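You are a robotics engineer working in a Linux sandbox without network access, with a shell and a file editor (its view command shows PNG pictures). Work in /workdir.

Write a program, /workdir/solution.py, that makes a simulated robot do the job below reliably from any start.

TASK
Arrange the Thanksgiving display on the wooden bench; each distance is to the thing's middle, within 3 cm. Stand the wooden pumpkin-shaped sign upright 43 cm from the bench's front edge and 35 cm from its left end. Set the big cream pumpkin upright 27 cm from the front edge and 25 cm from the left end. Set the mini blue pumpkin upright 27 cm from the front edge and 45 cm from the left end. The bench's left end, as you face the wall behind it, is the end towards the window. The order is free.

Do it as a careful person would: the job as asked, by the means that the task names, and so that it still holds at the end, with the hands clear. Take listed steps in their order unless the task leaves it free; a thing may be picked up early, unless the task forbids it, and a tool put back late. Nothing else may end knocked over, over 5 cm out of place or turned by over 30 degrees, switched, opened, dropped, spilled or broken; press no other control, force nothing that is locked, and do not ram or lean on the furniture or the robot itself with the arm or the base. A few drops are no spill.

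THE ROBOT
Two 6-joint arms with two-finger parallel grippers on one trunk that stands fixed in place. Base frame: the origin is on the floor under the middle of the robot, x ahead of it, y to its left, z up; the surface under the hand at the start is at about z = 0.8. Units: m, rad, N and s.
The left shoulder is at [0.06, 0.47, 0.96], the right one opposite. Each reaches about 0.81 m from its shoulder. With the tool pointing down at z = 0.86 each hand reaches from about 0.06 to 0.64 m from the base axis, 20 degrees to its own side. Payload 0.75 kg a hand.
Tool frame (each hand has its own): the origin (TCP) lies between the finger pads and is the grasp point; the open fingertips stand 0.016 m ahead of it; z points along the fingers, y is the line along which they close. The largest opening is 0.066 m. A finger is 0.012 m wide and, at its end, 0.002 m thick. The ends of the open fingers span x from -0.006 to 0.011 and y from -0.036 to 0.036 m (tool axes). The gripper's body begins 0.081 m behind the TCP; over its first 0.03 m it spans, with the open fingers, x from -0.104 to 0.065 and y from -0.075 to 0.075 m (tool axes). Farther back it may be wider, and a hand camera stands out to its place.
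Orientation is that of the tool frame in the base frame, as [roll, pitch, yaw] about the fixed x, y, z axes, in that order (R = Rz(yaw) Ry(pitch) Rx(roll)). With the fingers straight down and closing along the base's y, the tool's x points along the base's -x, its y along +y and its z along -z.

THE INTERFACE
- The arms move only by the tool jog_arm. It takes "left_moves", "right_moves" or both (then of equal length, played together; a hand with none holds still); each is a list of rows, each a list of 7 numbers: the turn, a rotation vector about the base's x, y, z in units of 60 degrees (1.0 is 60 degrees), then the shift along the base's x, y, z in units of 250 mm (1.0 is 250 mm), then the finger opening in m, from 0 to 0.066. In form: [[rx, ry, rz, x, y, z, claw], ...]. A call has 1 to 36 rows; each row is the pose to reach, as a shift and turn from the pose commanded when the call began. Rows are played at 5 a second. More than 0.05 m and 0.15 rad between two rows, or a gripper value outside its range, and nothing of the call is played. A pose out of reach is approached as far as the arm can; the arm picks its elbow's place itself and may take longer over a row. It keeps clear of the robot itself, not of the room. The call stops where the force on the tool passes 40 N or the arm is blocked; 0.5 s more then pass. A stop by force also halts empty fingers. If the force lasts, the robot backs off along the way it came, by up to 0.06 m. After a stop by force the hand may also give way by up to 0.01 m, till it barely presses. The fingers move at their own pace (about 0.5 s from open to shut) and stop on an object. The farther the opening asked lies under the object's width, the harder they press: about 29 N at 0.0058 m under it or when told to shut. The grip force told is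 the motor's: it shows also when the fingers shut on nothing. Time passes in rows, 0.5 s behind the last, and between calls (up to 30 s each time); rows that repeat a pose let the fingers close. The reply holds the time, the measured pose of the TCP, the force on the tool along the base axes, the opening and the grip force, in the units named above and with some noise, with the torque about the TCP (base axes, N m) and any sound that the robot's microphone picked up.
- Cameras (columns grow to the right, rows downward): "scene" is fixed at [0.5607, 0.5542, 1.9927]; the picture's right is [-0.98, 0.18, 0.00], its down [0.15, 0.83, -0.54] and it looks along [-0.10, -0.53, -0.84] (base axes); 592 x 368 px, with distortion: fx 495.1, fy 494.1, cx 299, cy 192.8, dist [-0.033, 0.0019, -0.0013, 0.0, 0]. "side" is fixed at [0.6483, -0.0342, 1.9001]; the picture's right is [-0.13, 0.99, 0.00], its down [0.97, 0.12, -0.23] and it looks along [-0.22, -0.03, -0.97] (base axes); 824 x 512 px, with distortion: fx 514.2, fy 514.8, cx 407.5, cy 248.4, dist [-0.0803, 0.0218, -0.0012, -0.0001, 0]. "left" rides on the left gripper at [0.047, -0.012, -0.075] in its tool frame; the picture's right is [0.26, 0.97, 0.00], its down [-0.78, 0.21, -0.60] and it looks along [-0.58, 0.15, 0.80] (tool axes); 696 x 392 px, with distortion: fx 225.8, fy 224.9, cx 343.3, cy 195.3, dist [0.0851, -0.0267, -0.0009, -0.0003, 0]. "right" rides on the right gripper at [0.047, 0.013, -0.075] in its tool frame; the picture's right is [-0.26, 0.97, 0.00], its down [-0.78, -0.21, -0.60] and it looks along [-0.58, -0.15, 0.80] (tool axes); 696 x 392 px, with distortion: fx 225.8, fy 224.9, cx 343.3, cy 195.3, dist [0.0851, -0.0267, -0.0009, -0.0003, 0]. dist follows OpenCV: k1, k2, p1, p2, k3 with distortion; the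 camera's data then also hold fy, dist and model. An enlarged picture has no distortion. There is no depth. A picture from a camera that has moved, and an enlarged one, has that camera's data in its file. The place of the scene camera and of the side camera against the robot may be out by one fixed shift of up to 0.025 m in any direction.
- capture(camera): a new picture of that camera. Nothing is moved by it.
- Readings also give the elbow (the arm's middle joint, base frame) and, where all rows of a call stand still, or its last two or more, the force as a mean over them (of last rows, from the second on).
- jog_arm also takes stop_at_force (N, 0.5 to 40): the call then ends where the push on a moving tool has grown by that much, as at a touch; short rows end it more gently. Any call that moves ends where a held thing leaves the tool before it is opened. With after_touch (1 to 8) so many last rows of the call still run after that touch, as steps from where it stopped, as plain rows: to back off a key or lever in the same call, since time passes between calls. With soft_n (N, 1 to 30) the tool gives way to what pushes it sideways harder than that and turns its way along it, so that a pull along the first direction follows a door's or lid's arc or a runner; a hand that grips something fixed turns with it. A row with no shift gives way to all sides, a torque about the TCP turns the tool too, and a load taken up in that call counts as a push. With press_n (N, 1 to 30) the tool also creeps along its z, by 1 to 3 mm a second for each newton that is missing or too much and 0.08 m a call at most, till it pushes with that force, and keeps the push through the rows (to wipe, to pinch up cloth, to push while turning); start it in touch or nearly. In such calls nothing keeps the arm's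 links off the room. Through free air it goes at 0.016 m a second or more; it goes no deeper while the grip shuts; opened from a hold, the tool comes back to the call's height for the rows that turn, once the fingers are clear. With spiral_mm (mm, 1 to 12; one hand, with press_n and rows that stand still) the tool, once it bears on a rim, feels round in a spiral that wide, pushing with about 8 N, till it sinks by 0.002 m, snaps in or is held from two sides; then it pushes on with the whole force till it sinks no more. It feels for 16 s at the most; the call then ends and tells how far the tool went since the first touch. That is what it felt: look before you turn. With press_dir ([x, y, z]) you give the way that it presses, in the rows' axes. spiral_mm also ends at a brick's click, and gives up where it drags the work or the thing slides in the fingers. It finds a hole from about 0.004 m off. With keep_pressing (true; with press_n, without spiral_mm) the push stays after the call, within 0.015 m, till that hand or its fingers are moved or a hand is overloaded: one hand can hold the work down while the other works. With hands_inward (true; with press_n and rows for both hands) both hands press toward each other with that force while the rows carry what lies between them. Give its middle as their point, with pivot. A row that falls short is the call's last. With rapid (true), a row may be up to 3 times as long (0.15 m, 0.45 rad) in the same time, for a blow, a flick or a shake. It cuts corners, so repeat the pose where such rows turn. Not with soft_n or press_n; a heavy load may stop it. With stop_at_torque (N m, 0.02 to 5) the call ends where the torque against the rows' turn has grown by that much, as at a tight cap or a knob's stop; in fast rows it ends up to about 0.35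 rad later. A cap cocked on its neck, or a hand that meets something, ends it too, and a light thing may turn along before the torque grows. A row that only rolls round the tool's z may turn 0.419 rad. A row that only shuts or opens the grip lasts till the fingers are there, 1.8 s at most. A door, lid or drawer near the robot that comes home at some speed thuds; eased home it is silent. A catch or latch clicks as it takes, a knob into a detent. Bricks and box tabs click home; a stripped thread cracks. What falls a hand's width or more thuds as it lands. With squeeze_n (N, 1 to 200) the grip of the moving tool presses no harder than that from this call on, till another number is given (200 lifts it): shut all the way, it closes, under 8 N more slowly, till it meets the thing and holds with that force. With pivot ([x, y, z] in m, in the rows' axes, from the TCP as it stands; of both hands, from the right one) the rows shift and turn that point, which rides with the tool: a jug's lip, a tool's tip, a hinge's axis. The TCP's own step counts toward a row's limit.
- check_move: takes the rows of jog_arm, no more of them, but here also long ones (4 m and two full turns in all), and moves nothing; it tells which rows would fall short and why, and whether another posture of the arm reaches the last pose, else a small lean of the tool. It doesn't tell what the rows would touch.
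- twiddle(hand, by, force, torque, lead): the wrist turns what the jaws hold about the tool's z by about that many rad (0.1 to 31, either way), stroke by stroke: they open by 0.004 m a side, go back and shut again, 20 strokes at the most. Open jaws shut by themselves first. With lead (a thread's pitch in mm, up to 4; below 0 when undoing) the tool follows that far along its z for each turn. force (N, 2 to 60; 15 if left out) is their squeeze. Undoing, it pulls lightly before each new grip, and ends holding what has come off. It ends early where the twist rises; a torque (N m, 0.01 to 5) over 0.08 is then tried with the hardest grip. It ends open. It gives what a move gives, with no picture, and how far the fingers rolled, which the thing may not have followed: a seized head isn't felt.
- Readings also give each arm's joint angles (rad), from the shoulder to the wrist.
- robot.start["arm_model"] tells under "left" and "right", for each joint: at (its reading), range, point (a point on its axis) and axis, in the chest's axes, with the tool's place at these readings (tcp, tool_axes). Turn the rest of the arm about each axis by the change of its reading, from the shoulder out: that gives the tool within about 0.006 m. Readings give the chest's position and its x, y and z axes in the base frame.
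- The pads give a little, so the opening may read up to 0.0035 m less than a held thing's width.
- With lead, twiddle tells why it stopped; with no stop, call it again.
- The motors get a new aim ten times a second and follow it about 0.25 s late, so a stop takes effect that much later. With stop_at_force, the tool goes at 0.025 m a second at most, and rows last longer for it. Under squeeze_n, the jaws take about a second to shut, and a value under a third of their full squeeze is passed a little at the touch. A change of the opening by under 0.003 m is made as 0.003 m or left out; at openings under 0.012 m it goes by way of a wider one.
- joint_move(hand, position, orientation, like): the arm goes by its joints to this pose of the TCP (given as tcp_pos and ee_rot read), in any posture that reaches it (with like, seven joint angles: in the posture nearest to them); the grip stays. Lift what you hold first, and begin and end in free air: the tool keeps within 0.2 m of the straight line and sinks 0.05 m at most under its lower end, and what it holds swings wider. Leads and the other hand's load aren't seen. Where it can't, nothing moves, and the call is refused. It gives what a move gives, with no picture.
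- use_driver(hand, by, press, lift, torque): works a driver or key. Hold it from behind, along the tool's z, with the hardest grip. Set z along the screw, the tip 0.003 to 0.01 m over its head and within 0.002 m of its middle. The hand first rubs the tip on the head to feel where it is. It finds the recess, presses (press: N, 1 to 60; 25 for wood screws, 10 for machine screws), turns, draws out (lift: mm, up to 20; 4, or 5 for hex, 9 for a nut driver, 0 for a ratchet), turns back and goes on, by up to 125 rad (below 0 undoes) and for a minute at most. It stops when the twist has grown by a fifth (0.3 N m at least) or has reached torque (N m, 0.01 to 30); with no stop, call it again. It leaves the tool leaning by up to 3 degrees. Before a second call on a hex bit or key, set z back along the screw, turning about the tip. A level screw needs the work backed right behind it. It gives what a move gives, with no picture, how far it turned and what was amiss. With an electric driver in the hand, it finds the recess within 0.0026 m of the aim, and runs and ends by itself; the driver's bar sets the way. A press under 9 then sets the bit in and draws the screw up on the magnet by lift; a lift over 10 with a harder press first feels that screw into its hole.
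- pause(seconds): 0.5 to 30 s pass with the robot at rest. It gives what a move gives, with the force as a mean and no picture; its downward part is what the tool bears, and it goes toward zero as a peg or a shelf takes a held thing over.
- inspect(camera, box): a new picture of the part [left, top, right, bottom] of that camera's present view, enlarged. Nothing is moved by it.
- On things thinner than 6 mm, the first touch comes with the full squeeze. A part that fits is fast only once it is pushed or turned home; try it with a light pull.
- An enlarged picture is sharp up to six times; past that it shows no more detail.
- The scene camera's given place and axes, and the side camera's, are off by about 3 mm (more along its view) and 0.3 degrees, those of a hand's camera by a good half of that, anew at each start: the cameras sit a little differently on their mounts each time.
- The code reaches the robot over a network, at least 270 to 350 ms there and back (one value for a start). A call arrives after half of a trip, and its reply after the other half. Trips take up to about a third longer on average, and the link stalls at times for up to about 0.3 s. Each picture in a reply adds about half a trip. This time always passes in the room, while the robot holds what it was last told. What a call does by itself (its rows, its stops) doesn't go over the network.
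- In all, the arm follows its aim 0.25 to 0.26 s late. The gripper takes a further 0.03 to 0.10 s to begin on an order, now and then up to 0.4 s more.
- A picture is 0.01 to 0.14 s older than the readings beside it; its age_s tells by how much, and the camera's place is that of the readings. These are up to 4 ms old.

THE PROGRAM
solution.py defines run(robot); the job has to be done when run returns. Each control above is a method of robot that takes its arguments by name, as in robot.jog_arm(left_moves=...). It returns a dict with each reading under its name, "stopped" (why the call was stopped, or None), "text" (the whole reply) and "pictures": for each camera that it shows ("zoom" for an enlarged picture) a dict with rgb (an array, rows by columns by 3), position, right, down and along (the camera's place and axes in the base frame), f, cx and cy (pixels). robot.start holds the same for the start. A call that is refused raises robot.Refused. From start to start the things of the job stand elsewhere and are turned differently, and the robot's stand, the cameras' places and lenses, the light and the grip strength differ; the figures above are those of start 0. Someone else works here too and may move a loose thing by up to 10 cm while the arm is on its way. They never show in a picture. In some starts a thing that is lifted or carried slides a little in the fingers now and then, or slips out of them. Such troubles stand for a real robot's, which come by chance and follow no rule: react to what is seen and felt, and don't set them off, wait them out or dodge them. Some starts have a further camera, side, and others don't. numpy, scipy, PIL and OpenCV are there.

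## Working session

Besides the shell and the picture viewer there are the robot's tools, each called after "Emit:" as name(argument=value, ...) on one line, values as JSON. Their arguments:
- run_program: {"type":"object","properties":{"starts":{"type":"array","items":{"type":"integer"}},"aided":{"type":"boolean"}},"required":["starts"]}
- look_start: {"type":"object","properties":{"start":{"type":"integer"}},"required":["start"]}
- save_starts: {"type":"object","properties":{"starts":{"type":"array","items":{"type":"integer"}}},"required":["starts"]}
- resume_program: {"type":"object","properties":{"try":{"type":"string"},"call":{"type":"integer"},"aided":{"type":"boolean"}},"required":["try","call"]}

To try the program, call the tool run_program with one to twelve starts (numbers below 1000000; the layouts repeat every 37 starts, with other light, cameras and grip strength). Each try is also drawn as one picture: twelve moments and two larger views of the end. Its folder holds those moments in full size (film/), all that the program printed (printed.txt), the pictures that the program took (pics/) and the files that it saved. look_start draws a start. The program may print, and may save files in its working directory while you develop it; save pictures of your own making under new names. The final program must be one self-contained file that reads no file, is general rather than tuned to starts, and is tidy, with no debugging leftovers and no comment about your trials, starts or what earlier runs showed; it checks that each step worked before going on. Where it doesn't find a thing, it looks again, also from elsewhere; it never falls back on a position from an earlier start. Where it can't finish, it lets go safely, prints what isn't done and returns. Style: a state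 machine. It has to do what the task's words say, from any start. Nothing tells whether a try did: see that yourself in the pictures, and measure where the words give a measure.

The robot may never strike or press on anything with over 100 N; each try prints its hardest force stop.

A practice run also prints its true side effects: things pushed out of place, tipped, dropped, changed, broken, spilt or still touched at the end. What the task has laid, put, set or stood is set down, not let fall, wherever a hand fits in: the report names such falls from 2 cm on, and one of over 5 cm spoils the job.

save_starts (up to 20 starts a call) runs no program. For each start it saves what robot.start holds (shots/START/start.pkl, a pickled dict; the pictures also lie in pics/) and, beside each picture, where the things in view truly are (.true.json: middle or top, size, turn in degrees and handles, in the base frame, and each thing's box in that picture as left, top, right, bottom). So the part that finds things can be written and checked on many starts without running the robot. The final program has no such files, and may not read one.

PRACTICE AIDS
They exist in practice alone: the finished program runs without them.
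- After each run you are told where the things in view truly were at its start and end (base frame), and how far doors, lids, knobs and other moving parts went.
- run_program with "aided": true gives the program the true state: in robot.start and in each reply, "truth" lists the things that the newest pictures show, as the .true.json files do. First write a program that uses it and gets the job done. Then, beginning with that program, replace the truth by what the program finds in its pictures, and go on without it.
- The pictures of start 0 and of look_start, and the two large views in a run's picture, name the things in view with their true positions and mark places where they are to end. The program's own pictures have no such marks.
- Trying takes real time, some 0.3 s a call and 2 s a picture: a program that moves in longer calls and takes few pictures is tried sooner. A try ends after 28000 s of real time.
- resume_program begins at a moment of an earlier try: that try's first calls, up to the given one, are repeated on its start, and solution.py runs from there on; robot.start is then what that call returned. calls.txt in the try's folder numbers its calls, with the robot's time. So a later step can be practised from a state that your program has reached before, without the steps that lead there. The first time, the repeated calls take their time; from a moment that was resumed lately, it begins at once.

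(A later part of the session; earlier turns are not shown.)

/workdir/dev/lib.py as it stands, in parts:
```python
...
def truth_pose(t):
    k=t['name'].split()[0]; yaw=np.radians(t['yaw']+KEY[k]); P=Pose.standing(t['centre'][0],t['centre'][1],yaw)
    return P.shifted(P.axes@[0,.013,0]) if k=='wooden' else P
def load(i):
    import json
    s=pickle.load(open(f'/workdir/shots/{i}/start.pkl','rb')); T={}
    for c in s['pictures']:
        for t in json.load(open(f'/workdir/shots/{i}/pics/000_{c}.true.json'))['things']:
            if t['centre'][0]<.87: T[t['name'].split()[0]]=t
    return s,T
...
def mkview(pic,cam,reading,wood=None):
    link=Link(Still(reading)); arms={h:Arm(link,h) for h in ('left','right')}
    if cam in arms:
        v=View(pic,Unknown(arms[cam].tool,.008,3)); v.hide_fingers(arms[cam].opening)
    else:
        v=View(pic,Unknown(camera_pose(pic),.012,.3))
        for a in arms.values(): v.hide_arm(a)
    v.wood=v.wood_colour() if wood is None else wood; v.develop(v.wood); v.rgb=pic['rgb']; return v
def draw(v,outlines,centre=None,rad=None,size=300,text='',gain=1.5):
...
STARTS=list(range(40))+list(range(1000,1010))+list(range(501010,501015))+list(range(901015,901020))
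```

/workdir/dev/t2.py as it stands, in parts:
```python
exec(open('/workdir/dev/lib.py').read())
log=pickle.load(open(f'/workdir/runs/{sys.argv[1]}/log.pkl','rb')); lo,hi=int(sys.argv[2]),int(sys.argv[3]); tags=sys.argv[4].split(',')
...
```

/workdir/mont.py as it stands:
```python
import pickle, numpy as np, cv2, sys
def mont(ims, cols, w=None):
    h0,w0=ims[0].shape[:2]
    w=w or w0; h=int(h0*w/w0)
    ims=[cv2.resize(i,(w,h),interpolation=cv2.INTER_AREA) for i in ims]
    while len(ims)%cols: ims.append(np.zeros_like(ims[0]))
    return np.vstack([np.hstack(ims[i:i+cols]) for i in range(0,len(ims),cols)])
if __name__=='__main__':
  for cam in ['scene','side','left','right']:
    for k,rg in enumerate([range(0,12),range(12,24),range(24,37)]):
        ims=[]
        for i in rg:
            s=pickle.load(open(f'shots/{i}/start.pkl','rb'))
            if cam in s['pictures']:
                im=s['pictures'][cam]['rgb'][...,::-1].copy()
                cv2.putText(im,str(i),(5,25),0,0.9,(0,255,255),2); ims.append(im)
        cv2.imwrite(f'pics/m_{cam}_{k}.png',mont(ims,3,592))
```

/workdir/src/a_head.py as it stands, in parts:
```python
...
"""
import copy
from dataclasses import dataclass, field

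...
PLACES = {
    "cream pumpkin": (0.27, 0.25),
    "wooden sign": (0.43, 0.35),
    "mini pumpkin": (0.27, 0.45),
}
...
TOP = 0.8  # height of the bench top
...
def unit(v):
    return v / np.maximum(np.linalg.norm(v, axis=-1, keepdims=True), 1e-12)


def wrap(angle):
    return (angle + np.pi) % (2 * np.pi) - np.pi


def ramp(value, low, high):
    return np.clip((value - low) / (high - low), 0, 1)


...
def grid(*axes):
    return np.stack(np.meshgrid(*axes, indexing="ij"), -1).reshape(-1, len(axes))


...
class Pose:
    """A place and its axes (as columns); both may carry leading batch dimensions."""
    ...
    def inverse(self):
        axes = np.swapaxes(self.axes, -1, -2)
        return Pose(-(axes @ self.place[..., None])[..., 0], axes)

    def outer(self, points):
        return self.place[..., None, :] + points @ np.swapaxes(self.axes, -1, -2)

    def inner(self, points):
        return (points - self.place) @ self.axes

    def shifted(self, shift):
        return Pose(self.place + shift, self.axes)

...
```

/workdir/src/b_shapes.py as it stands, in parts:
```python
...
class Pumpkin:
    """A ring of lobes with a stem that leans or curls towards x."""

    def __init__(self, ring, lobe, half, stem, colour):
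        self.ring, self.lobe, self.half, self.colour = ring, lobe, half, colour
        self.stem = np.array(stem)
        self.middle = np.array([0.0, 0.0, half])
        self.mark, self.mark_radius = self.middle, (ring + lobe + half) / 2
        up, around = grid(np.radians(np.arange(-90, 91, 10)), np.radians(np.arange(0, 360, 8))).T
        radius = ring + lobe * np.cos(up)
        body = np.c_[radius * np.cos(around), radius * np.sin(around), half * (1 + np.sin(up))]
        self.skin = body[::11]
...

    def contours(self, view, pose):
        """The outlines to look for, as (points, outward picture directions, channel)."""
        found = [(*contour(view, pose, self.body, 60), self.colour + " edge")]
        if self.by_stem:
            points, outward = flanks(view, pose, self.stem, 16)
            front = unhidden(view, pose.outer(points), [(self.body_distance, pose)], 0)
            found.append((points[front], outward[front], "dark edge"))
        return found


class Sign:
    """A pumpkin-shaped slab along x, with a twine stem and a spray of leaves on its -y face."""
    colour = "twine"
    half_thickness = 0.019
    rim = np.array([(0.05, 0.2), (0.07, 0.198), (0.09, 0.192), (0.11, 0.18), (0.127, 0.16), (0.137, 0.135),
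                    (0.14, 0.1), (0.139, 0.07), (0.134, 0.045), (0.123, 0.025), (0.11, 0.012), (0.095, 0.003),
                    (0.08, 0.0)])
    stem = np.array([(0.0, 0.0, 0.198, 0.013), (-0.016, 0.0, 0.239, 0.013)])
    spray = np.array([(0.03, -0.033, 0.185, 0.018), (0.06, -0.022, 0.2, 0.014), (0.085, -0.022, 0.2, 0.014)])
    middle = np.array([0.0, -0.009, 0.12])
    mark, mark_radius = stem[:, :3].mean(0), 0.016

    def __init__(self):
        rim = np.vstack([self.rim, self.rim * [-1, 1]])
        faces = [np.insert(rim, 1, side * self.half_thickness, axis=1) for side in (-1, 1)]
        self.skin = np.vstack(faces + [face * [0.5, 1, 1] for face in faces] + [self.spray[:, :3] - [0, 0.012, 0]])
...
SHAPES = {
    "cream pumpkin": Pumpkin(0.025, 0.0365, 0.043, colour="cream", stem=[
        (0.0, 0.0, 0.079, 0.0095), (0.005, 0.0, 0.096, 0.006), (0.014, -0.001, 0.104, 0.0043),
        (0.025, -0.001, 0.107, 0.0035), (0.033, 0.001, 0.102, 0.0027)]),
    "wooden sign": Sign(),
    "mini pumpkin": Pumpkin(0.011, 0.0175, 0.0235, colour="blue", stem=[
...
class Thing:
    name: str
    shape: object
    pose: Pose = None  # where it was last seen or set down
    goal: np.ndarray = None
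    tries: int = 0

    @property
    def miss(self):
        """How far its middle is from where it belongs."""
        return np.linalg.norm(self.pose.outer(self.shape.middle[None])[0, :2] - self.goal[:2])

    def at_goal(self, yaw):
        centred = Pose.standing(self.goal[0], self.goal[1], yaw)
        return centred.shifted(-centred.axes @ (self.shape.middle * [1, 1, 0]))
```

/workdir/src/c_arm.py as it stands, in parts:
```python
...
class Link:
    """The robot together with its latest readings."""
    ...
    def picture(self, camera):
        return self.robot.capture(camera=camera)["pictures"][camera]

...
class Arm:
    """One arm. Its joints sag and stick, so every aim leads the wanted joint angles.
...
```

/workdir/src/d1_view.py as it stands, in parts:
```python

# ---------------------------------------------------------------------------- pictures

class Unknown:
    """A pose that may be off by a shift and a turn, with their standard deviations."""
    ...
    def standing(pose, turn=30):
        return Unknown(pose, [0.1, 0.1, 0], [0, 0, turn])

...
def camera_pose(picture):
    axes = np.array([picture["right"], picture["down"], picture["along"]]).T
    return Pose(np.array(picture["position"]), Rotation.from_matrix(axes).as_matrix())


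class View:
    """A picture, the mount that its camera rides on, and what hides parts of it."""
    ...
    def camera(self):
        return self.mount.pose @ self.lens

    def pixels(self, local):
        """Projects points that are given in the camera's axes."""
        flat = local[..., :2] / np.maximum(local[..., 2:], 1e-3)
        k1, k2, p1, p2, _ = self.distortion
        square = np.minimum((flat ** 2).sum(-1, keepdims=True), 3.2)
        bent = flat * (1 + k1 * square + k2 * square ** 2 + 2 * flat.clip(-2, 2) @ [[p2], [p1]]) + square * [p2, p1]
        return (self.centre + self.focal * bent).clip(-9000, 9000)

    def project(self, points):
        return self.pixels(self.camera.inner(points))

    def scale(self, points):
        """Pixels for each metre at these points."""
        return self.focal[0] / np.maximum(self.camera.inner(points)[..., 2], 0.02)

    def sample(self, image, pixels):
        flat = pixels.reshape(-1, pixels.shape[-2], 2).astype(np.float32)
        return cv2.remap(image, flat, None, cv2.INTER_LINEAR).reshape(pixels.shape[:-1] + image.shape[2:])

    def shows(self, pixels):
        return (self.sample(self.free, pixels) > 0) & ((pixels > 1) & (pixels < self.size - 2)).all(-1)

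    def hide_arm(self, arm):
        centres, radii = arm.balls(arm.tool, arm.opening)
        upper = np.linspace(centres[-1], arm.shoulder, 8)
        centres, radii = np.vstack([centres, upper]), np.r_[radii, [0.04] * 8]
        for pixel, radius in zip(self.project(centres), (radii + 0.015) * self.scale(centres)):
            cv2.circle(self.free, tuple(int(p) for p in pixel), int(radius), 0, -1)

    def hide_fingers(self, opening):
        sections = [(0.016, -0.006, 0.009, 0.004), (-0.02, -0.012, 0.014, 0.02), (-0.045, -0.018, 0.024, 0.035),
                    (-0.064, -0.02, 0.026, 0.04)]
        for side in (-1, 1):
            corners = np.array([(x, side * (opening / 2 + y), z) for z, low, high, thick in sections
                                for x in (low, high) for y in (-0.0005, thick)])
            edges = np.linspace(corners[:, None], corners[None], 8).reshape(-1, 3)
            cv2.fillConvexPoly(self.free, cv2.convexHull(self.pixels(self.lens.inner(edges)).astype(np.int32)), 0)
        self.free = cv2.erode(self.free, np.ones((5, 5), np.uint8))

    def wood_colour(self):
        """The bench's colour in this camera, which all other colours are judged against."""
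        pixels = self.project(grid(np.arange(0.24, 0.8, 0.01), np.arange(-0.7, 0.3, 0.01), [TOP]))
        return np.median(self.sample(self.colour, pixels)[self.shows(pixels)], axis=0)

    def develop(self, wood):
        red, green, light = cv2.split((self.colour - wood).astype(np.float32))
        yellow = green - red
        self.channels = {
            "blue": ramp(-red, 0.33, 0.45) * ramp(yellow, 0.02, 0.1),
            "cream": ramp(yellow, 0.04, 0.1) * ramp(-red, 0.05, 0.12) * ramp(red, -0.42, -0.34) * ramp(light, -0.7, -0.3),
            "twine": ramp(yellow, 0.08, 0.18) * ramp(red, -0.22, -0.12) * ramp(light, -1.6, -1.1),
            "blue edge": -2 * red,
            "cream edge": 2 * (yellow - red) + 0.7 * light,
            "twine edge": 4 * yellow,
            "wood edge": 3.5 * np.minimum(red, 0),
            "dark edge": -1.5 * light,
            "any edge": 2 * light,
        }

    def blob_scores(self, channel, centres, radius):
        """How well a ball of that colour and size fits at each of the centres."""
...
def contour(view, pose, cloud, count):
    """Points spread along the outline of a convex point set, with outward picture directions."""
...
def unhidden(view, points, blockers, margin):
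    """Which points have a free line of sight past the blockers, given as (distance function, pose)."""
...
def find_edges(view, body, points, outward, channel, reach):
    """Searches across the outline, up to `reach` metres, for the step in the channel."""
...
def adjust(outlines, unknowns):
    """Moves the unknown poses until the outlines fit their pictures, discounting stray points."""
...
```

View /workdir/pics/z.png

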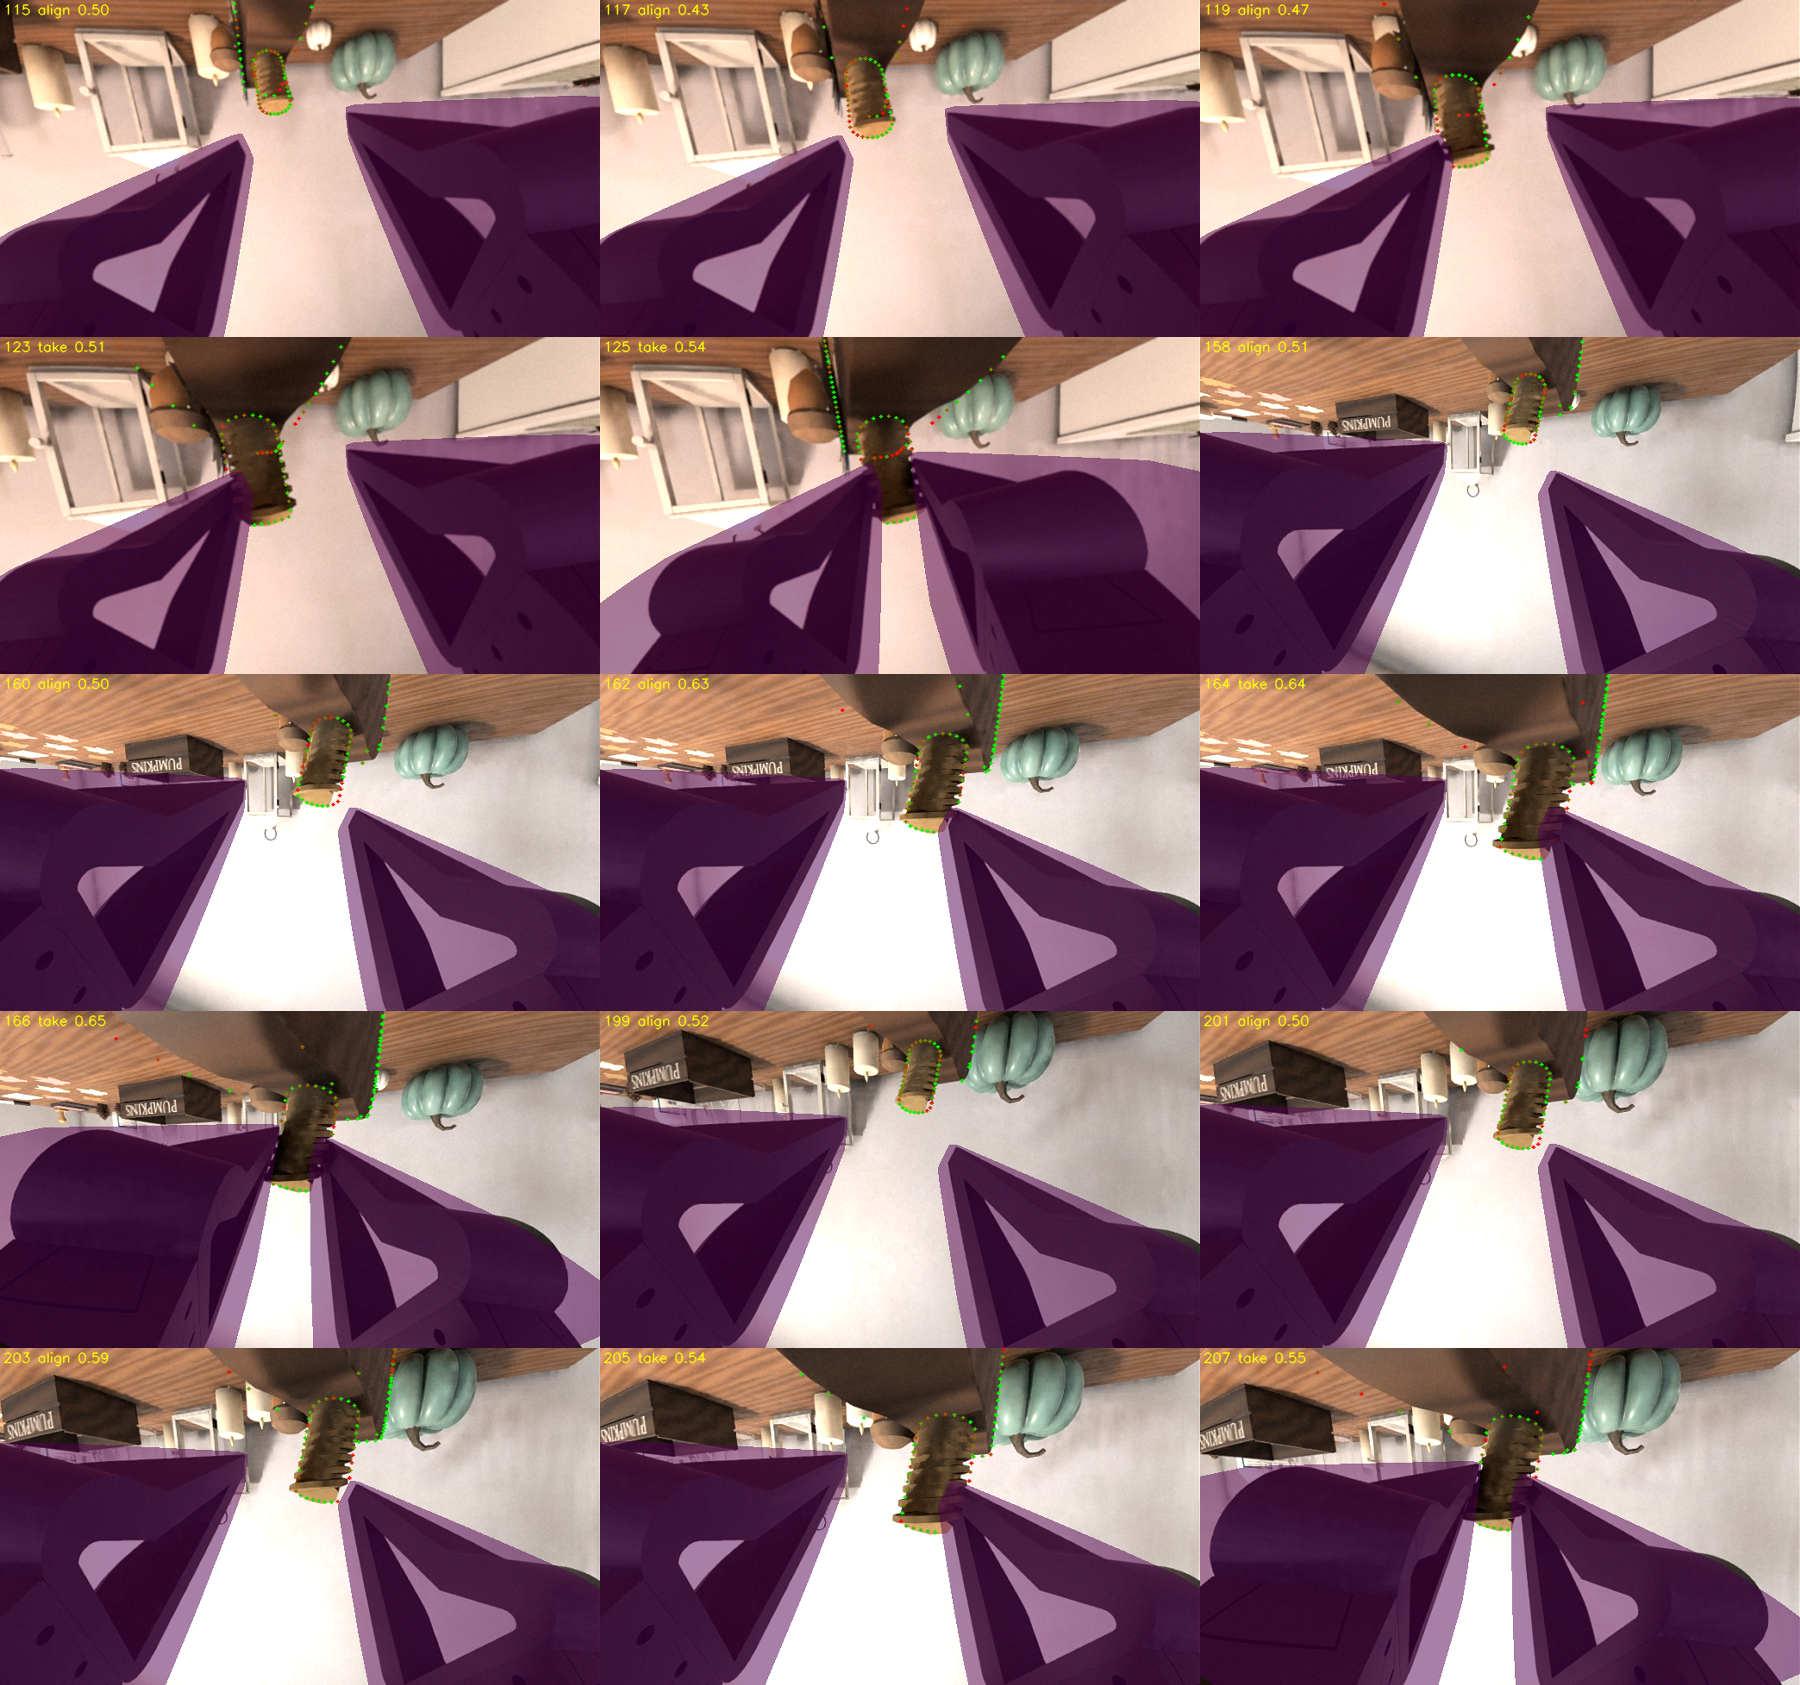

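```bash
cd /workdir && python3 - <<'EOF'
p='/workdir/src/b_shapes.py'; s=open(p).read()
s=s.replace("stem = np.array([(0.0, 0.0, 0.198, 0.013), (-0.016, 0.0, 0.239, 0.013)])","stem = np.array([(0.0, 0.0, 0.198, 0.0122), (-0.016, 0.0, 0.239, 0.0122)])")
s=s.replace('''        if self.by_stem:
            points, outward = flanks''','''        if self.by_stem and view.scale(pose.place) > 1000:
            points, outward = flanks''')
s=s.replace('''    def contours(self, view, pose):
        """The outlines to look for, as (points, outward picture directions, channel)."""
        found = [(*contour(view, pose, self.body''','''    def guesses(self, views, pose, blockers):
        """Poses worth fitting, given one that has the mark in the right place."""
        return [pose]

    def contours(self, view, pose):
        """The outlines to look for, as (points, outward picture directions, channel)."""
        found = [(*contour(view, pose, self.body''')
s=s.replace('''    def contours(self, view, pose):
        """The outlines to look for, as (points, outward picture directions, channel)."""
        found = [(*contour(view, pose, self.twine''','''    def guesses(self, views, pose, blockers):
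        """Poses worth fitting, given one that has the mark in the right place."""
        pose = best_heading(views, self, pose, np.radians(np.arange(0, 360, 5)), blockers)
        return [pose, headed(self, pose, pose.yaw + np.pi)]

    def contours(self, view, pose):
        """The outlines to look for, as (points, outward picture directions, channel)."""
        found = [(*contour(view, pose, self.twine''')
s=s.replace('''    colour = "twine"
''','''    colour, by_stem, convincing = "twine", True, 0.3
''')
s=s.replace('''    """A ring of lobes with a stem that leans or curls towards x."""
''','''    """A ring of lobes with a stem that leans or curls towards x."""
    convincing = 0.35  # share of the outline that must lie on edges
''')
s=s.replace('''    pose: Pose = None  # where it was last seen or set down
''','''    pose: Pose = None  # where it was last seen standing
    seen: bool = False
''')
open(p,'w').write(s)
p='/workdir/src/d1_view.py'; s=open(p).read()
s=s.replace("def hide_fingers(self, opening):","def hide_fingers(self, arm):\n        in_camera = (self.mount.prior @ self.lens).inverse() @ arm.tool")
s=s.replace("side * (opening / 2 + y), z) for z, low","side * (arm.opening / 2 + y), z) for z, low").replace("self.pixels(self.lens.inner(edges))","self.pixels(in_camera.outer(edges))")
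open(p,'w').write(s)
p='/workdir/dev/lib.py'; s=open(p).read()
s=s.replace("v.hide_fingers(arms[cam].opening)","v.hide_fingers(arms[cam])")
open(p,'w').write(s)
EOF
cat > src/d2_sight.py <<'EOF'


# --------------------------------------------------------------------- fitting outlines

WORK_AREA = grid(np.arange(0.16, 0.8, 0.004), np.arange(-0.72, 0.5, 0.004))


def trace(views, shape, body, reach, blockers=()):
    """The shape's outlines near where the body's pose puts them."""
    outlines = []
    for view in views:
        for points, outward, channel in shape.contours(view, body.pose):
            free = unhidden(view, body.pose.outer(points), blockers, 0.003)
            if free.any():
                outlines.append(find_edges(view, body, points[free], outward[free], channel, reach))
    return outlines


def support(outlines):
    """The share of the visible outline that lies on edges, lowered if little of it is visible."""
    shares = np.concatenate([outline.support() for outline in outlines] + [[]])
    return shares.sum() / (len(shares) + 12)


def fit(views, shape, body, blockers=(), mounts=(), reaches=(0.012, 0.006, 0.003)):
    """Draws the body, and the mounts if any, onto the edges in the views; returns the outlines."""
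    for reach in reaches:
        outlines = trace(views, shape, body, reach, blockers)
        adjust(outlines, [body, *mounts])
    return outlines


def marked_at(shape, mark, yaw):
    pose = Pose.standing(mark[0], mark[1], yaw)
    return pose.shifted(-pose.axes @ (shape.mark * [1, 1, 0]))


def headed(shape, pose, yaw):
    """The pose turned about the shape's mark."""
    return marked_at(shape, pose.outer(shape.mark[None])[0], yaw)


def best_heading(views, shape, pose, headings, blockers=()):
    poses = [headed(shape, pose, yaw) for yaw in headings]
    return max(poses, key=lambda p: support(trace(views, shape, Unknown.standing(p), 0.003, blockers)))


def blobs(view, shape, count, area=WORK_AREA):
    """The likeliest places of the shape's mark, going by colour and size."""
    centres = np.c_[area, np.full(len(area), TOP + shape.mark[2])]
    scores = view.blob_scores(shape.colour, centres, shape.mark_radius)
    found = []
    while len(found) < count and scores.max() > 0.2:
        found.append(centres[np.argmax(scores)])
        scores[np.linalg.norm(centres - found[-1], axis=1) < 2 * shape.mark_radius] = 0
    return found


def sight(views, thing, blockers=()):
    """The standing pose that the views bear out best, with its outlines; None if none convinces."""
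    shape, best, highest = thing.shape, None, thing.shape.convincing
    marks = [mark for view in views for mark in blobs(view, shape, 2)]
    marks = [a for i, a in enumerate(marks) if all(np.linalg.norm(a - b) > 0.008 for b in marks[:i])]
    guesses = [] if thing.pose is None else [thing.pose]
    for mark in marks:
        guesses += shape.guesses(views, marked_at(shape, mark, guesses[0].yaw if guesses else 0.0), blockers)
    for guess in guesses:
        outlines = fit(views, shape, Unknown.standing(guess, 30 * isinstance(shape, Sign)), blockers)
        score = support(outlines) + 0.03 * (guess is thing.pose)
        if score > highest:
            best, highest = outlines, score
    return best


class Edge:
    """One edge of the bench top, which runs from the front left corner."""

    def __init__(self, along, inward, length, lowest, highest):
        self.inward = np.array(inward)
        self.points = np.linspace(0.02, length, 80)[:, None] * along
        self.offsets = np.arange(lowest, highest, 0.004)

    def contours(self, view, pose):
        """Nothing where the camera is outside the edge, as it then also sees the bench's side."""
        if pose.inner(view.camera.place) @ self.inward < 0:
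            return []
        outside, inside = (view.project(pose.outer(self.points + k * self.inward)) for k in (-0.002, 0.002))
        run = unit(np.gradient(inside, axis=0))[:, ::-1] * [1, -1]
        return [(self.points, run * np.sign(((outside - inside) * run).sum(-1, keepdims=True)), "wood edge")]

    def sight(self, view, corner):
        """Sweeps the edge across the picture for the step from wood to grey; returns its outlines."""
        offset, yaw = grid(self.offsets, np.radians(np.arange(-8, 9))).T
        across = np.abs(self.inward)
        places = corner * (1 - across) + offset[:, None] * across
        poses = Pose.standing(places[:, 0], places[:, 1], yaw)
        inside, outside = (view.project(poses.outer(self.points + k * self.inward)) for k in (0.008, -0.008))
        steps = view.sample(view.channels["wood"], inside) - view.sample(view.channels["wood"], outside)
        scores = (steps * view.shows(inside) * view.shows(outside)).sum(1)
        if scores.max() < 8:
            return []
        outlines = fit([view], self, Unknown.standing(poses[np.argmax(scores)]))
        return outlines if support(outlines) > 0.3 else []


FRONT_EDGE = Edge((0, -1, 0), (1.0, 0, 0), 1.0, 0.05, 0.35)
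LEFT_EDGE = Edge((1, 0, 0), (0, -1.0, 0), 0.8, 0.15, 0.7)
EOF
cat > src/d3_eyes.py <<'EOF'


# -------------------------------------------------------------------------------- eyes

class Eyes:
    """Keeps the poses of the bench and the things up to date.

    They are held in the frame of the fixed cameras. A hand truly lies some way from where
    it reads, so each hand camera rides on a mount whose error is fitted along.
    """

    def __init__(self, link, arms, things):
        self.link, self.arms, self.things = link, arms, things
        pictures = link.reading["pictures"]
        self.mounts = {name: Unknown(camera_pose(pictures[name]), 0.012, 0.3)
                       for name in ("scene", "side") if name in pictures}
        self.wood = {}
        self.bench = None

    def developed(self, camera, view):
        if camera not in self.wood:
            self.wood[camera] = view.wood_colour()
        view.develop(self.wood[camera])
        return view

    def fixed_view(self, camera, picture):
        view = View(picture, self.mounts[camera])
        for arm in self.arms:
            view.hide_arm(arm)
        return self.developed(camera, view)

    def fixed_views(self):
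        return [self.fixed_view(camera, self.link.picture(camera)) for camera in self.mounts]

    def hand_view(self, arm, mount=None):
        view = View(self.link.picture(arm.side), mount or Unknown(arm.tool, 0.01, 3))
        view.hide_fingers(arm)
        return self.developed(arm.side, view)

    def blockers(self, thing):
        return [(other.shape.distance, other.pose) for other in self.things
                if other is not thing and other.pose is not None]

    def survey(self, hand_views):
        """Fits cameras, bench and things to each other; true if both edges were found."""
        views = self.fixed_views() + hand_views
        corner = np.array([0.2, 0.3, TOP])
        sightings = {edge: [edge.sight(view, corner) for view in views] for edge in (FRONT_EDGE, LEFT_EDGE)}
        if not all(any(found) for found in sightings.values()):
            return False
        front, left = (next(filter(None, found))[0].body.pose for found in sightings.values())
        bodies = dict.fromkeys(sightings, Unknown.standing(Pose.standing(front.place[0], left.place[1], 0.0), 3))
        for thing in self.things:
            found = [sight([view], thing) for view in views]
            if any(found):
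                pose = max(filter(None, found), key=support)[0].body.pose
                sightings[thing.shape] = [outlines if outlines and agree(outlines[0].body.pose, pose) else []
                                          for outlines in found]
                bodies[thing.shape] = Unknown.standing(pose, 30 * isinstance(thing.shape, Sign))
        unknowns = list(dict.fromkeys([*bodies.values(), *(view.mount for view in views)]))
        adjust([replace(outline, body=bodies[shape]) for shape, found in sightings.items()
                for outlines in found for outline in outlines], unknowns)
        for reach in (0.006, 0.003):
            adjust([outline for shape, body in bodies.items() for outline in trace(views, shape, body, reach)], unknowns)
        self.bench = bodies[FRONT_EDGE].pose
        self.debug = views, bodies, sightings
        return True
EOF
python3 - <<'EOF'
p='/workdir/src/a_head.py'; s=open(p).read()
s=s.replace("import copy\nfrom dataclasses import dataclass, field","from dataclasses import dataclass, replace")
open(p,'w').write(s)
p='/workdir/src/d1_view.py'; s=open(p).read()
s=s.replace('''            "blue edge"''','''            "wood": ramp(red, -0.24, -0.1),
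            "blue edge"''')
open(p,'w').write(s)
p='/workdir/src/d2_sight.py'; s=open(p).read()
s=s.replace('''def best_heading(''','''def agree(first, second):
    return np.linalg.norm(first.place - second.place) < 0.08 and abs(wrap(first.yaw - second.yaw)) < 0.5


def best_heading(''')
open(p,'w').write(s)
EOF
cat > dev/t3.py <<'EOF'
exec(open('/workdir/dev/lib.py').read())
noside=len(sys.argv)>3; E=[]
for i in STARTS[int(sys.argv[1]):int(sys.argv[2])]:
    st,T=load(i)
    if noside: del st['pictures']['side']
    class R:
        start=st
        def capture(camera): return st
    link=Link(R); arms=[Arm(link,'left'),Arm(link,'right')]; things=[Thing(n,SHAPES[n]) for n in PLACES]; e=Eyes(link,arms,things); t0=time.time()
    if not e.survey([e.hand_view(arms[0])]): print(i,'no bench'); continue
    views,bodies,sg=e.debug; B=Pose.standing(.2,T['decorating']['centre'][1]+1.01,0.)
    o=f"{i} {' '.join(''.join('x' if f else '.' for f in found) for found in sg.values())} corner {(e.bench.place-B.place)[:2]*1e3} yaw {np.degrees(e.bench.yaw):.1f}"; row=list((e.bench.place-B.place)[:2])
    for t in things:
        if t.shape in bodies:
            P=bodies[t.shape].pose; tp=truth_pose(T[t.name.split()[0]]); d=(e.bench.inner(P.place)-B.inner(tp.place))[:2]; row+=list(d)
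            o+=f" {t.name[0]} {d*1e3}"+(f" y{np.degrees(P.yaw):.0f}" if t.name[0]=='w' else '')
        else: row+=[np.nan]*2
    E.append(row)
    if np.nanmax(np.abs(row[2:]))>.008 or np.isnan(row).any() or np.abs(row[:2]).max()>.02 or abs(bodies[things[1].shape].pose.yaw)>.1 or i<6: print(o,f'{time.time()-t0:.1f}s')
E=np.array(E)*1e3; print('mean',np.nanmean(E,0),'\nstd',np.nanstd(E,0),'\nmax',np.nanmax(abs(E),0))
EOF
python3 dev/t3.py 0 60 & python3 dev/t3.py 0 60 n > /tmp/ns.txt; wait; echo NOSIDE; cat /tmp/ns.txt
```

```text
0 xxx .xx xxx xx. xxx corner [0.8 6. ] yaw 0.1 c [ 2.7 -3.2] w [ 4.6 -1.9] y0 m [ 2.9 -3.7] 1.0s
1 xx. .xx xxx xx. xxx corner [2.9 1.7] yaw -0.8 c [3.6 1.7] w [6.8 6.3] y0 m [5.4 1.1] 0.9s
2 xxx .xx .xx xx. xxx corner [-35.   24.1] yaw -0.5 c [ 13.6 -14.1] w [ 33.2 -14.3] y1 m [ 18.6 -18.4] 0.7s
3 xxx .xx xxx xx. xx. corner [ 7.1 -2.6] yaw -0.2 c [ 1.4 -0.1] w [ 2.5 -0.2] y-0 m [ 0.1 -1.6] 0.8s
4 xxx .xx xxx xx. xx. corner [-4.9 -3.4] yaw 0.2 c [1.8 2.7] w [-0.6  2.5] y0 m [0.9 1.9] 0.8s
5 xxx .xx xxx xx. xx. corner [-6.3 12.4] yaw 0.1 c [ 2.6 -1.9] w [ 4.8 -2.2] y0 m [ 2.8 -3.6] 0.9s
7 xx. ..x ..x xx. xx. corner [-49.8 -12.9] yaw 0.0 c [45.2 10.3] w [53.5 -3.1] y0 m [50.8 -6. ] 1.0s
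8 xxx .xx xxx x.. x.. corner [-13.4  30. ] yaw -3.7 c [ 34.6 -12.9] w [45.6 -1.2] y0 m [ 43.2 -15.3] 0.6s
9 xxx ..x xxx xx. xxx corner [-55.3  33.8] yaw -0.2 c [ 42.4 -23.6] w [ 46.7 -23. ] y-0 m [ 45.8 -23.8] 0.8s
15 xx. xxx xx. xx. xx. corner [-56.6   4.4] yaw -0.1 c [63.2 -0.9] w [65.5  0.7] y0 m [63.9 -2.2] 0.8s
17 xx. .xx xxx xx. xxx corner [-46.3 -14.9] yaw 0.2 c [53.   5.2] w [55.1  7.9] y0 m [52.6  4.6] 0.8s
18 xx. .xx xxx xx. xxx corner [-53.5   3.7] yaw 0.0 c [62.1 -1.5] w [62.8 -0.7] y0 m [61.4 -2.3] 0.8s
20 xx. .xx xxx xx. xx. corner [-67.3  -5.1] yaw -0.1 c [62.3 -2. ] w [63.7  0.8] y0 m [62.3 -2.1] 0.7s
25 xx. .xx xxx xx. xxx corner [-50.4   4.8] yaw 0.1 c [59.9 -2.7] w [60.5 -0. ] y0 m [59.7 -2.4] 0.8s
26 xx. .xx xxx x.. xxx corner [-8.4  0.7] yaw 0.4 c [ 3.  -5.1] w [  0.5 -10.3] y0 m [ 2.9 -4.6] 0.8s
27 xxx .xx xxx xx. x.. corner [-41.5   5.3] yaw -0.5 c [39.8  0. ] w [45.1  0.9] y0 m [43.5 -2.8] 0.8s
29 xxx .xx xxx xx. xxx corner [-28.9  -0.7] yaw -0.9 c [34.  -1.8] w [39.7  1.9] y-0 m [39.8 -1.7] 0.8s
30 xx. xxx xxx xx. xxx corner [-56.6  -7.2] yaw -0.4 c [53.4  0.8] w [54.8  2.8] y0 m [53.3 -0.3] 0.8s
33 xx. xxx xxx xx. xxx corner [-62.    0.6] yaw -0.2 c [62.5  0.5] w [62.2  2.6] y1 m [62.1  0.7] 0.8s
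34 xx. .xx xxx xx. xx. corner [-8.2 -7.9] yaw 0.7 c [4.8 0.1] w [9.3 2.3] y1 m [ 5.5 -1.6] 0.7s
37 xxx .xx xx. xx. xxx corner [-37.7  20.5] yaw -0.1 c [ 44.7 -12.4] w [ 46.  -14.7] y-1 m [ 46.1 -12.5] 0.8s
1003 xxx .xx xxx xx. xx. corner [-48.7   0.1] yaw -0.2 c [45.9 -1.8] w [47.5 -3.3] y-0 m [44.  -4.7] 0.8s
1006 xxx x.x x.x xx. xx. corner [-10.4  11.5] yaw -3.4 c [29.8  4.1] w [41.3 16.2] y0 m [41.4  1.2] 0.7s
1008 x.x ..x xxx xx. xxx corner [-5.9 -8.2] yaw -0.3 c [0.9 8.3] w [4.6 8.2] y-0 m [3. 6.] 0.8s
501010 x.. .xx xxx xx. xxx corner [-53.7  -9.5] yaw 0.0 c [50.4  1.3] w [50.9  1.7] y0 m [50.2  0. ] 0.8s
501011 xx. .xx xxx xx. xxx corner [-57.9  -0.2] yaw -0.2 c [62.8 -2.6] w [65.  -2.3] y-0 m [63.3 -3.8] 0.9s
501012 no bench
501013 xx. .xx xxx xx. xxx corner [-57.9   8.3] yaw -0.0 c [59.2  0.2] w [59.2 -0.3] y0 m [59.6  0.3] 0.8s
901018 x.. xxx xxx x.. xx. corner [-43.3  -4.6] yaw -0.1 c [47.7  4.8] w [45.9 10.1] y-180 m [48.2  6.1] 0.9s
mean [-15.6  -0.4  18.1  -0.5  20.4   1.2  19.   -1.5] 
std [24.1 10.2 23.   5.1 23.5  6.1 23.5  5.2] 
max [67.3 33.8 63.2 23.6 65.5 23.  63.9 23.8]
NOSIDE
0 xx .x xx x. xx corner [ -2.3 -20.7] yaw 0.2 c [ 2.5 20.5] w [ 6.9 19.9] y-0 m [ 4.6 18.8] 0.5s
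1 x. .x xx x. xx corner [-44.6  -1.9] yaw -0.1 c [44.8  8.8] w [46.4  5.9] y-0 m [45.   7.3] 0.5s
2 xx .x .x x. xx corner [-91.5   0.8] yaw -0.9 c [59.2  5.8] w [75.9 14.5] y-1 m [74.3 13.6] 0.5s
3 xx .x xx x. x. corner [  6.4 -10. ] yaw -0.2 c [1.6 8.4] w [3.7 6.8] y0 m [0.4 5.1] 0.5s
4 xx .x xx x. x. corner [-33.5   2.6] yaw -0.6 c [40.9 -1.1] w [41.  4.] y1 m [40.9 -4.3] 0.5s
5 xx .x xx x. x. corner [-5.4 17.7] yaw 0.5 c [ 3.1 -4.8] w [ 4.1 -8.5] y0 m [ 2.1 -7.4] 0.5s
6 x. xx xx x. x. corner [-59.9  -4.1] yaw -0.4 c [65.4 -1.8] w [67.9 -0.6] y0 m [66.5 -3.4] 0.5s
7 x. .x .x x. x. corner [-63.2  -7.9] yaw -0.6 c [59.6  8.2] w [76.4 -3.8] y0 m [73.  -9.3] 0.6s
8 xx .x xx x. x. corner [-66.   36.9] yaw -0.5 c [ 57.  -18.6] w [ 60.2 -13.4] y1 m [ 55.9 -19.7] 0.5s
9 xx .x xx x. xx corner [-56.2  33.3] yaw -0.4 c [ 41.3 -18.7] w [ 47.4 -16.8] y-0 m [ 47.4 -17.6] 0.5s
10 x. xx x. x. x. corner [-45.5 -21.1] yaw -0.7 c [52.8  8.2] w [53.1 16.2] y-1 m [52. 10.] 0.6s
12 xx xx xx x. xx corner [-60.    2.5] yaw -0.3 c [48.3 -5. ] w [59.9 -0.6] y-0 m [60.4 -1.4] 0.5s
13 x. .x xx x. x. corner [-45.6  25.4] yaw 0.0 c [ 50.3 -14.5] w [ 47.9 -13.8] y-0 m [ 45.3 -13.6] 0.4s
14 x. xx xx x. xx corner [-35.7   5.2] yaw -0.3 c [44.7  0.2] w [45.4  2.3] y0 m [44.6 -0.3] 0.4s
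15 x. xx x. x. x. corner [-57.5  -0. ] yaw 0.1 c [62.8 -0.9] w [65.3 -1. ] y0 m [64.2 -3.4] 0.5s
16 xx .x xx x. xx corner [  4.4 -12.7] yaw -0.3 c [-1.  13.9] w [ 1.5 14.2] y-0 m [ 0.3 12.5] 0.6s
17 x. .x xx x. xx corner [-51.6 -23.3] yaw -0.1 c [54.4 19.4] w [57.3 17.5] y-0 m [55.8 17.6] 0.5s
18 x. .x xx x. xx corner [-56.6  -8.5] yaw 0.5 c [61.2  9.2] w [60.6  4.1] y-0 m [60.1  8.9] 0.5s
19 x. .x xx x. xx corner [ -4.2 -23.6] yaw -0.7 c [ 5.3 12. ] w [ 7.6 13. ] y-0 m [ 6.3 10.6] 0.5s
20 x. .x xx x. x. corner [-62.5  -5.8] yaw -0.0 c [61.8 -0.6] w [62.5  1. ] y1 m [61.9 -1.4] 0.5s
21 xx .x xx x. xx corner [-37.4 -22.3] yaw 0.1 c [38.3 12.1] w [43.4 11.4] y-0 m [42.7 10.7] 0.5s
23 x. .x xx x. xx corner [-53.  -24.6] yaw 0.1 c [48.8 17.1] w [48.7 14.5] y-0 m [45.6 15.3] 0.5s
24 no bench
25 x. .x xx x. xx corner [-51.   -4.9] yaw -0.1 c [58.8  6.2] w [61.4  8.9] y1 m [60.5  4.9] 0.5s
26 x. .x xx x. xx corner [-62.8 -32.9] yaw 0.2 c [54.4 21.4] w [58.8 21.2] y0 m [56.4 20.4] 0.5s
27 xx .x xx x. x. corner [-47.3  30. ] yaw -0.1 c [ 45.1 -18.5] w [ 47.7 -19.8] y0 m [ 45.9 -21.4] 0.5s
28 x. .x x. x. x. corner [-40.8  28.1] yaw -0.7 c [ 49.2 -21.6] w [ 50.4 -27.6] y-1 m [ 46.6 -29.8] 0.5s
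29 xx .x xx x. xx corner [-49.5   5.2] yaw 0.0 c [41.5 -5. ] w [50.9 -2.5] y-0 m [49.6 -2. ] 0.5s
30 x. xx xx x. xx corner [-56.4  -0.8] yaw -0.2 c [52.1 -0.9] w [53.5 -1. ] y-0 m [52.8 -0.9] 0.5s
31 no bench
32 x. .x xx x. x. corner [-56.9 -31.8] yaw -0.3 c [48.5 29.2] w [50.5 28.9] y-0 m [47.9 26.7] 0.5s
33 x. xx xx x. xx corner [-61.6   5.6] yaw -0.1 c [61.9 -1. ] w [61.6 -1.3] y0 m [62.1 -0.5] 0.5s
34 x. .x xx x. x. corner [-44.4   5.4] yaw 0.0 c [48.2 -3.5] w [51.4 -4.5] y0 m [48.3 -5.8] 0.5s
35 no bench
36 xx .x xx x. xx corner [-49.7  86.4] yaw -0.1 c [ 47.4 -64.1] w [ 50.7 -65.1] y0 m [ 50.8 -63.7] 0.6s
37 xx .x x. x. xx corner [-43.5   4.8] yaw 0.0 c [49.4 -2.8] w [51.7 -4.2] y-0 m [51.2 -2.7] 0.5s
38 no bench
1000 no bench
1001 xx .x xx x. xx corner [-41.   33.1] yaw -0.6 c [ 39.2 -25.1] w [ 44.1 -25.9] y-1 m [ 43.9 -26.2] 0.5s
1002 .x .x xx x. x. corner [  5.8 -17.9] yaw 0.2 c [-0.6 12.9] w [ 2.  11.8] y0 m [-1.5 10.5] 0.5s
1003 xx .x xx x. x. corner [-50.3  -4. ] yaw 0.1 c [49.   5.7] w [49.6  2.7] y-0 m [46.9  3.6] 0.5s
1004 xx .x xx x. x. corner [-59.4   3.7] yaw -0.3 c [55.5  9.1] w [59.4  5.7] y-0 m [56.9  3.5] 0.5s
1005 x. .x xx x. x. corner [  6.8 -14.9] yaw -0.1 c [ 0.7 10.3] w [2.  9.3] y-0 m [0.6 9.9] 0.5s
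1006 xx xx xx x. x. corner [-53.6  12.2] yaw -0.2 c [49.7 -1.5] w [50.3 -3.8] y-0 m [50.  -3.1] 0.5s
1007 no bench
1009 x. xx x. x. x. corner [-36.6   3.1] yaw -0.1 c [43.1 -4.6] w [45.7 -2.1] y-0 m [42.9 -4.2] 0.5s
501010 x. .x xx x. xx corner [-57.5 -29. ] yaw 0.2 c [53.6 19.3] w [54.7 17.3] y0 m [53.8 17.3] 0.5s
501011 x. .x xx x. xx corner [-59.  -28.2] yaw -0.2 c [61.1 24.3] w [64.6 24.4] y-0 m [63.4 23.2] 0.5s
501012 no bench
501013 x. .x xx x. xx corner [-59.7 -10.5] yaw 0.1 c [59.6 15. ] w [60.5 12.2] y-0 m [59.9 13.4] 0.5s
501014 x. .x xx x. x. corner [-55.2 -12.6] yaw 0.3 c [55.1  9.1] w [58.3  5.1] y0 m [55.5  5. ] 0.5s
901016 xx .x xx x. xx corner [-32.   10.1] yaw -0.2 c [39.  -8.1] w [45.  -6.2] y-0 m [45.2 -6.6] 0.5s
901017 x. .x xx x. xx corner [ -7.1 -13.8] yaw -3.1 c [17.6 16.2] w [23.1 30.1] y-0 m [22.6 13.9] 0.5s
901018 x. xx xx x. x. corner [-46.6   3.5] yaw -0.1 c [49.1  1.2] w [48.1  5.2] y-180 m [48.8  2.2] 0.4s
901019 x. .x xx x. xx corner [ -5.3 -25.1] yaw 0.0 c [ 5.6 18.5] w [ 7.7 14.7] y-0 m [ 4.7 14.9] 0.5s
mean [-38.4  -1.1  38.5   2.4  41.5   2.3  40.1   1. ] 
std [25.  20.9 22.4 15.1 23.1 15.4 23.2 15. ] 
max [91.5 86.4 65.4 64.1 76.4 65.1 74.3 63.7]
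```

```bash
cd /workdir && cat > dev/t4.py <<'EOF'
exec(open('/workdir/dev/lib.py').read())
ims=[]
for i in map(int,sys.argv[1:]):
    st,T=load(i)
    for cam in ('scene','side','left'):
        v=mkview(st['pictures'][cam],cam,st); ol=[o for e in (FRONT_EDGE,LEFT_EDGE) for o in e.sight(v,np.array([.2,.3,TOP]))]
        print(i,cam,v.wood*100,[(o.body.pose.place[:2]*100,round(support([o]),2)) for o in ol])
        ims.append(cv2.resize(draw(v,ol,None,None,600,f'{i}',2),(600,360)))
cv2.imwrite('/workdir/pics/z.png',mont(ims,3))
EOF
python3 dev/t4.py 20 9 7 501012
```

```text
20 scene [ 31.4  21.8 457.9] [(array([12.2, 31.8]), np.float64(0.46))]
20 side [ 36.1  28.2 431.4] [(array([18.1, 30. ]), np.float64(0.4)), (array([17.6, 37.6]), np.float64(0.71))]
20 left [ 42.   31.9 448.4] [(array([27., 37.]), np.float64(0.69))]
9 scene [ 27.8  22.8 445.7] [(array([13.2, 36.4]), np.float64(0.31))]
9 side [ 28.4  22.7 439.5] [(array([14.4, 30.3]), np.float64(0.31))]
9 left [ 32.9  30.5 456.7] [(array([20.7, 30.6]), np.float64(0.49)), (array([16.6, 31.9]), np.float64(0.7))]
7 scene [ 35.9  27.7 436.4] [(array([10.8, 33. ]), np.float64(0.72))]
7 side [ 38.3  31.  432.6] [(array([16.4, 30. ]), np.float64(0.47))]
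7 left [ 38.6  34.9 445.4] [(array([22.4, 31.6]), np.float64(0.75))]
501012 scene [ 25.8  22.7 444.3] []
501012 side [ 31.4  29.4 429.2] [(array([16.9, 46.4]), np.float64(0.63))]
501012 left [ 30.3  27.8 451. ] [(array([26.2, 46.8]), np.float64(0.72))]
```

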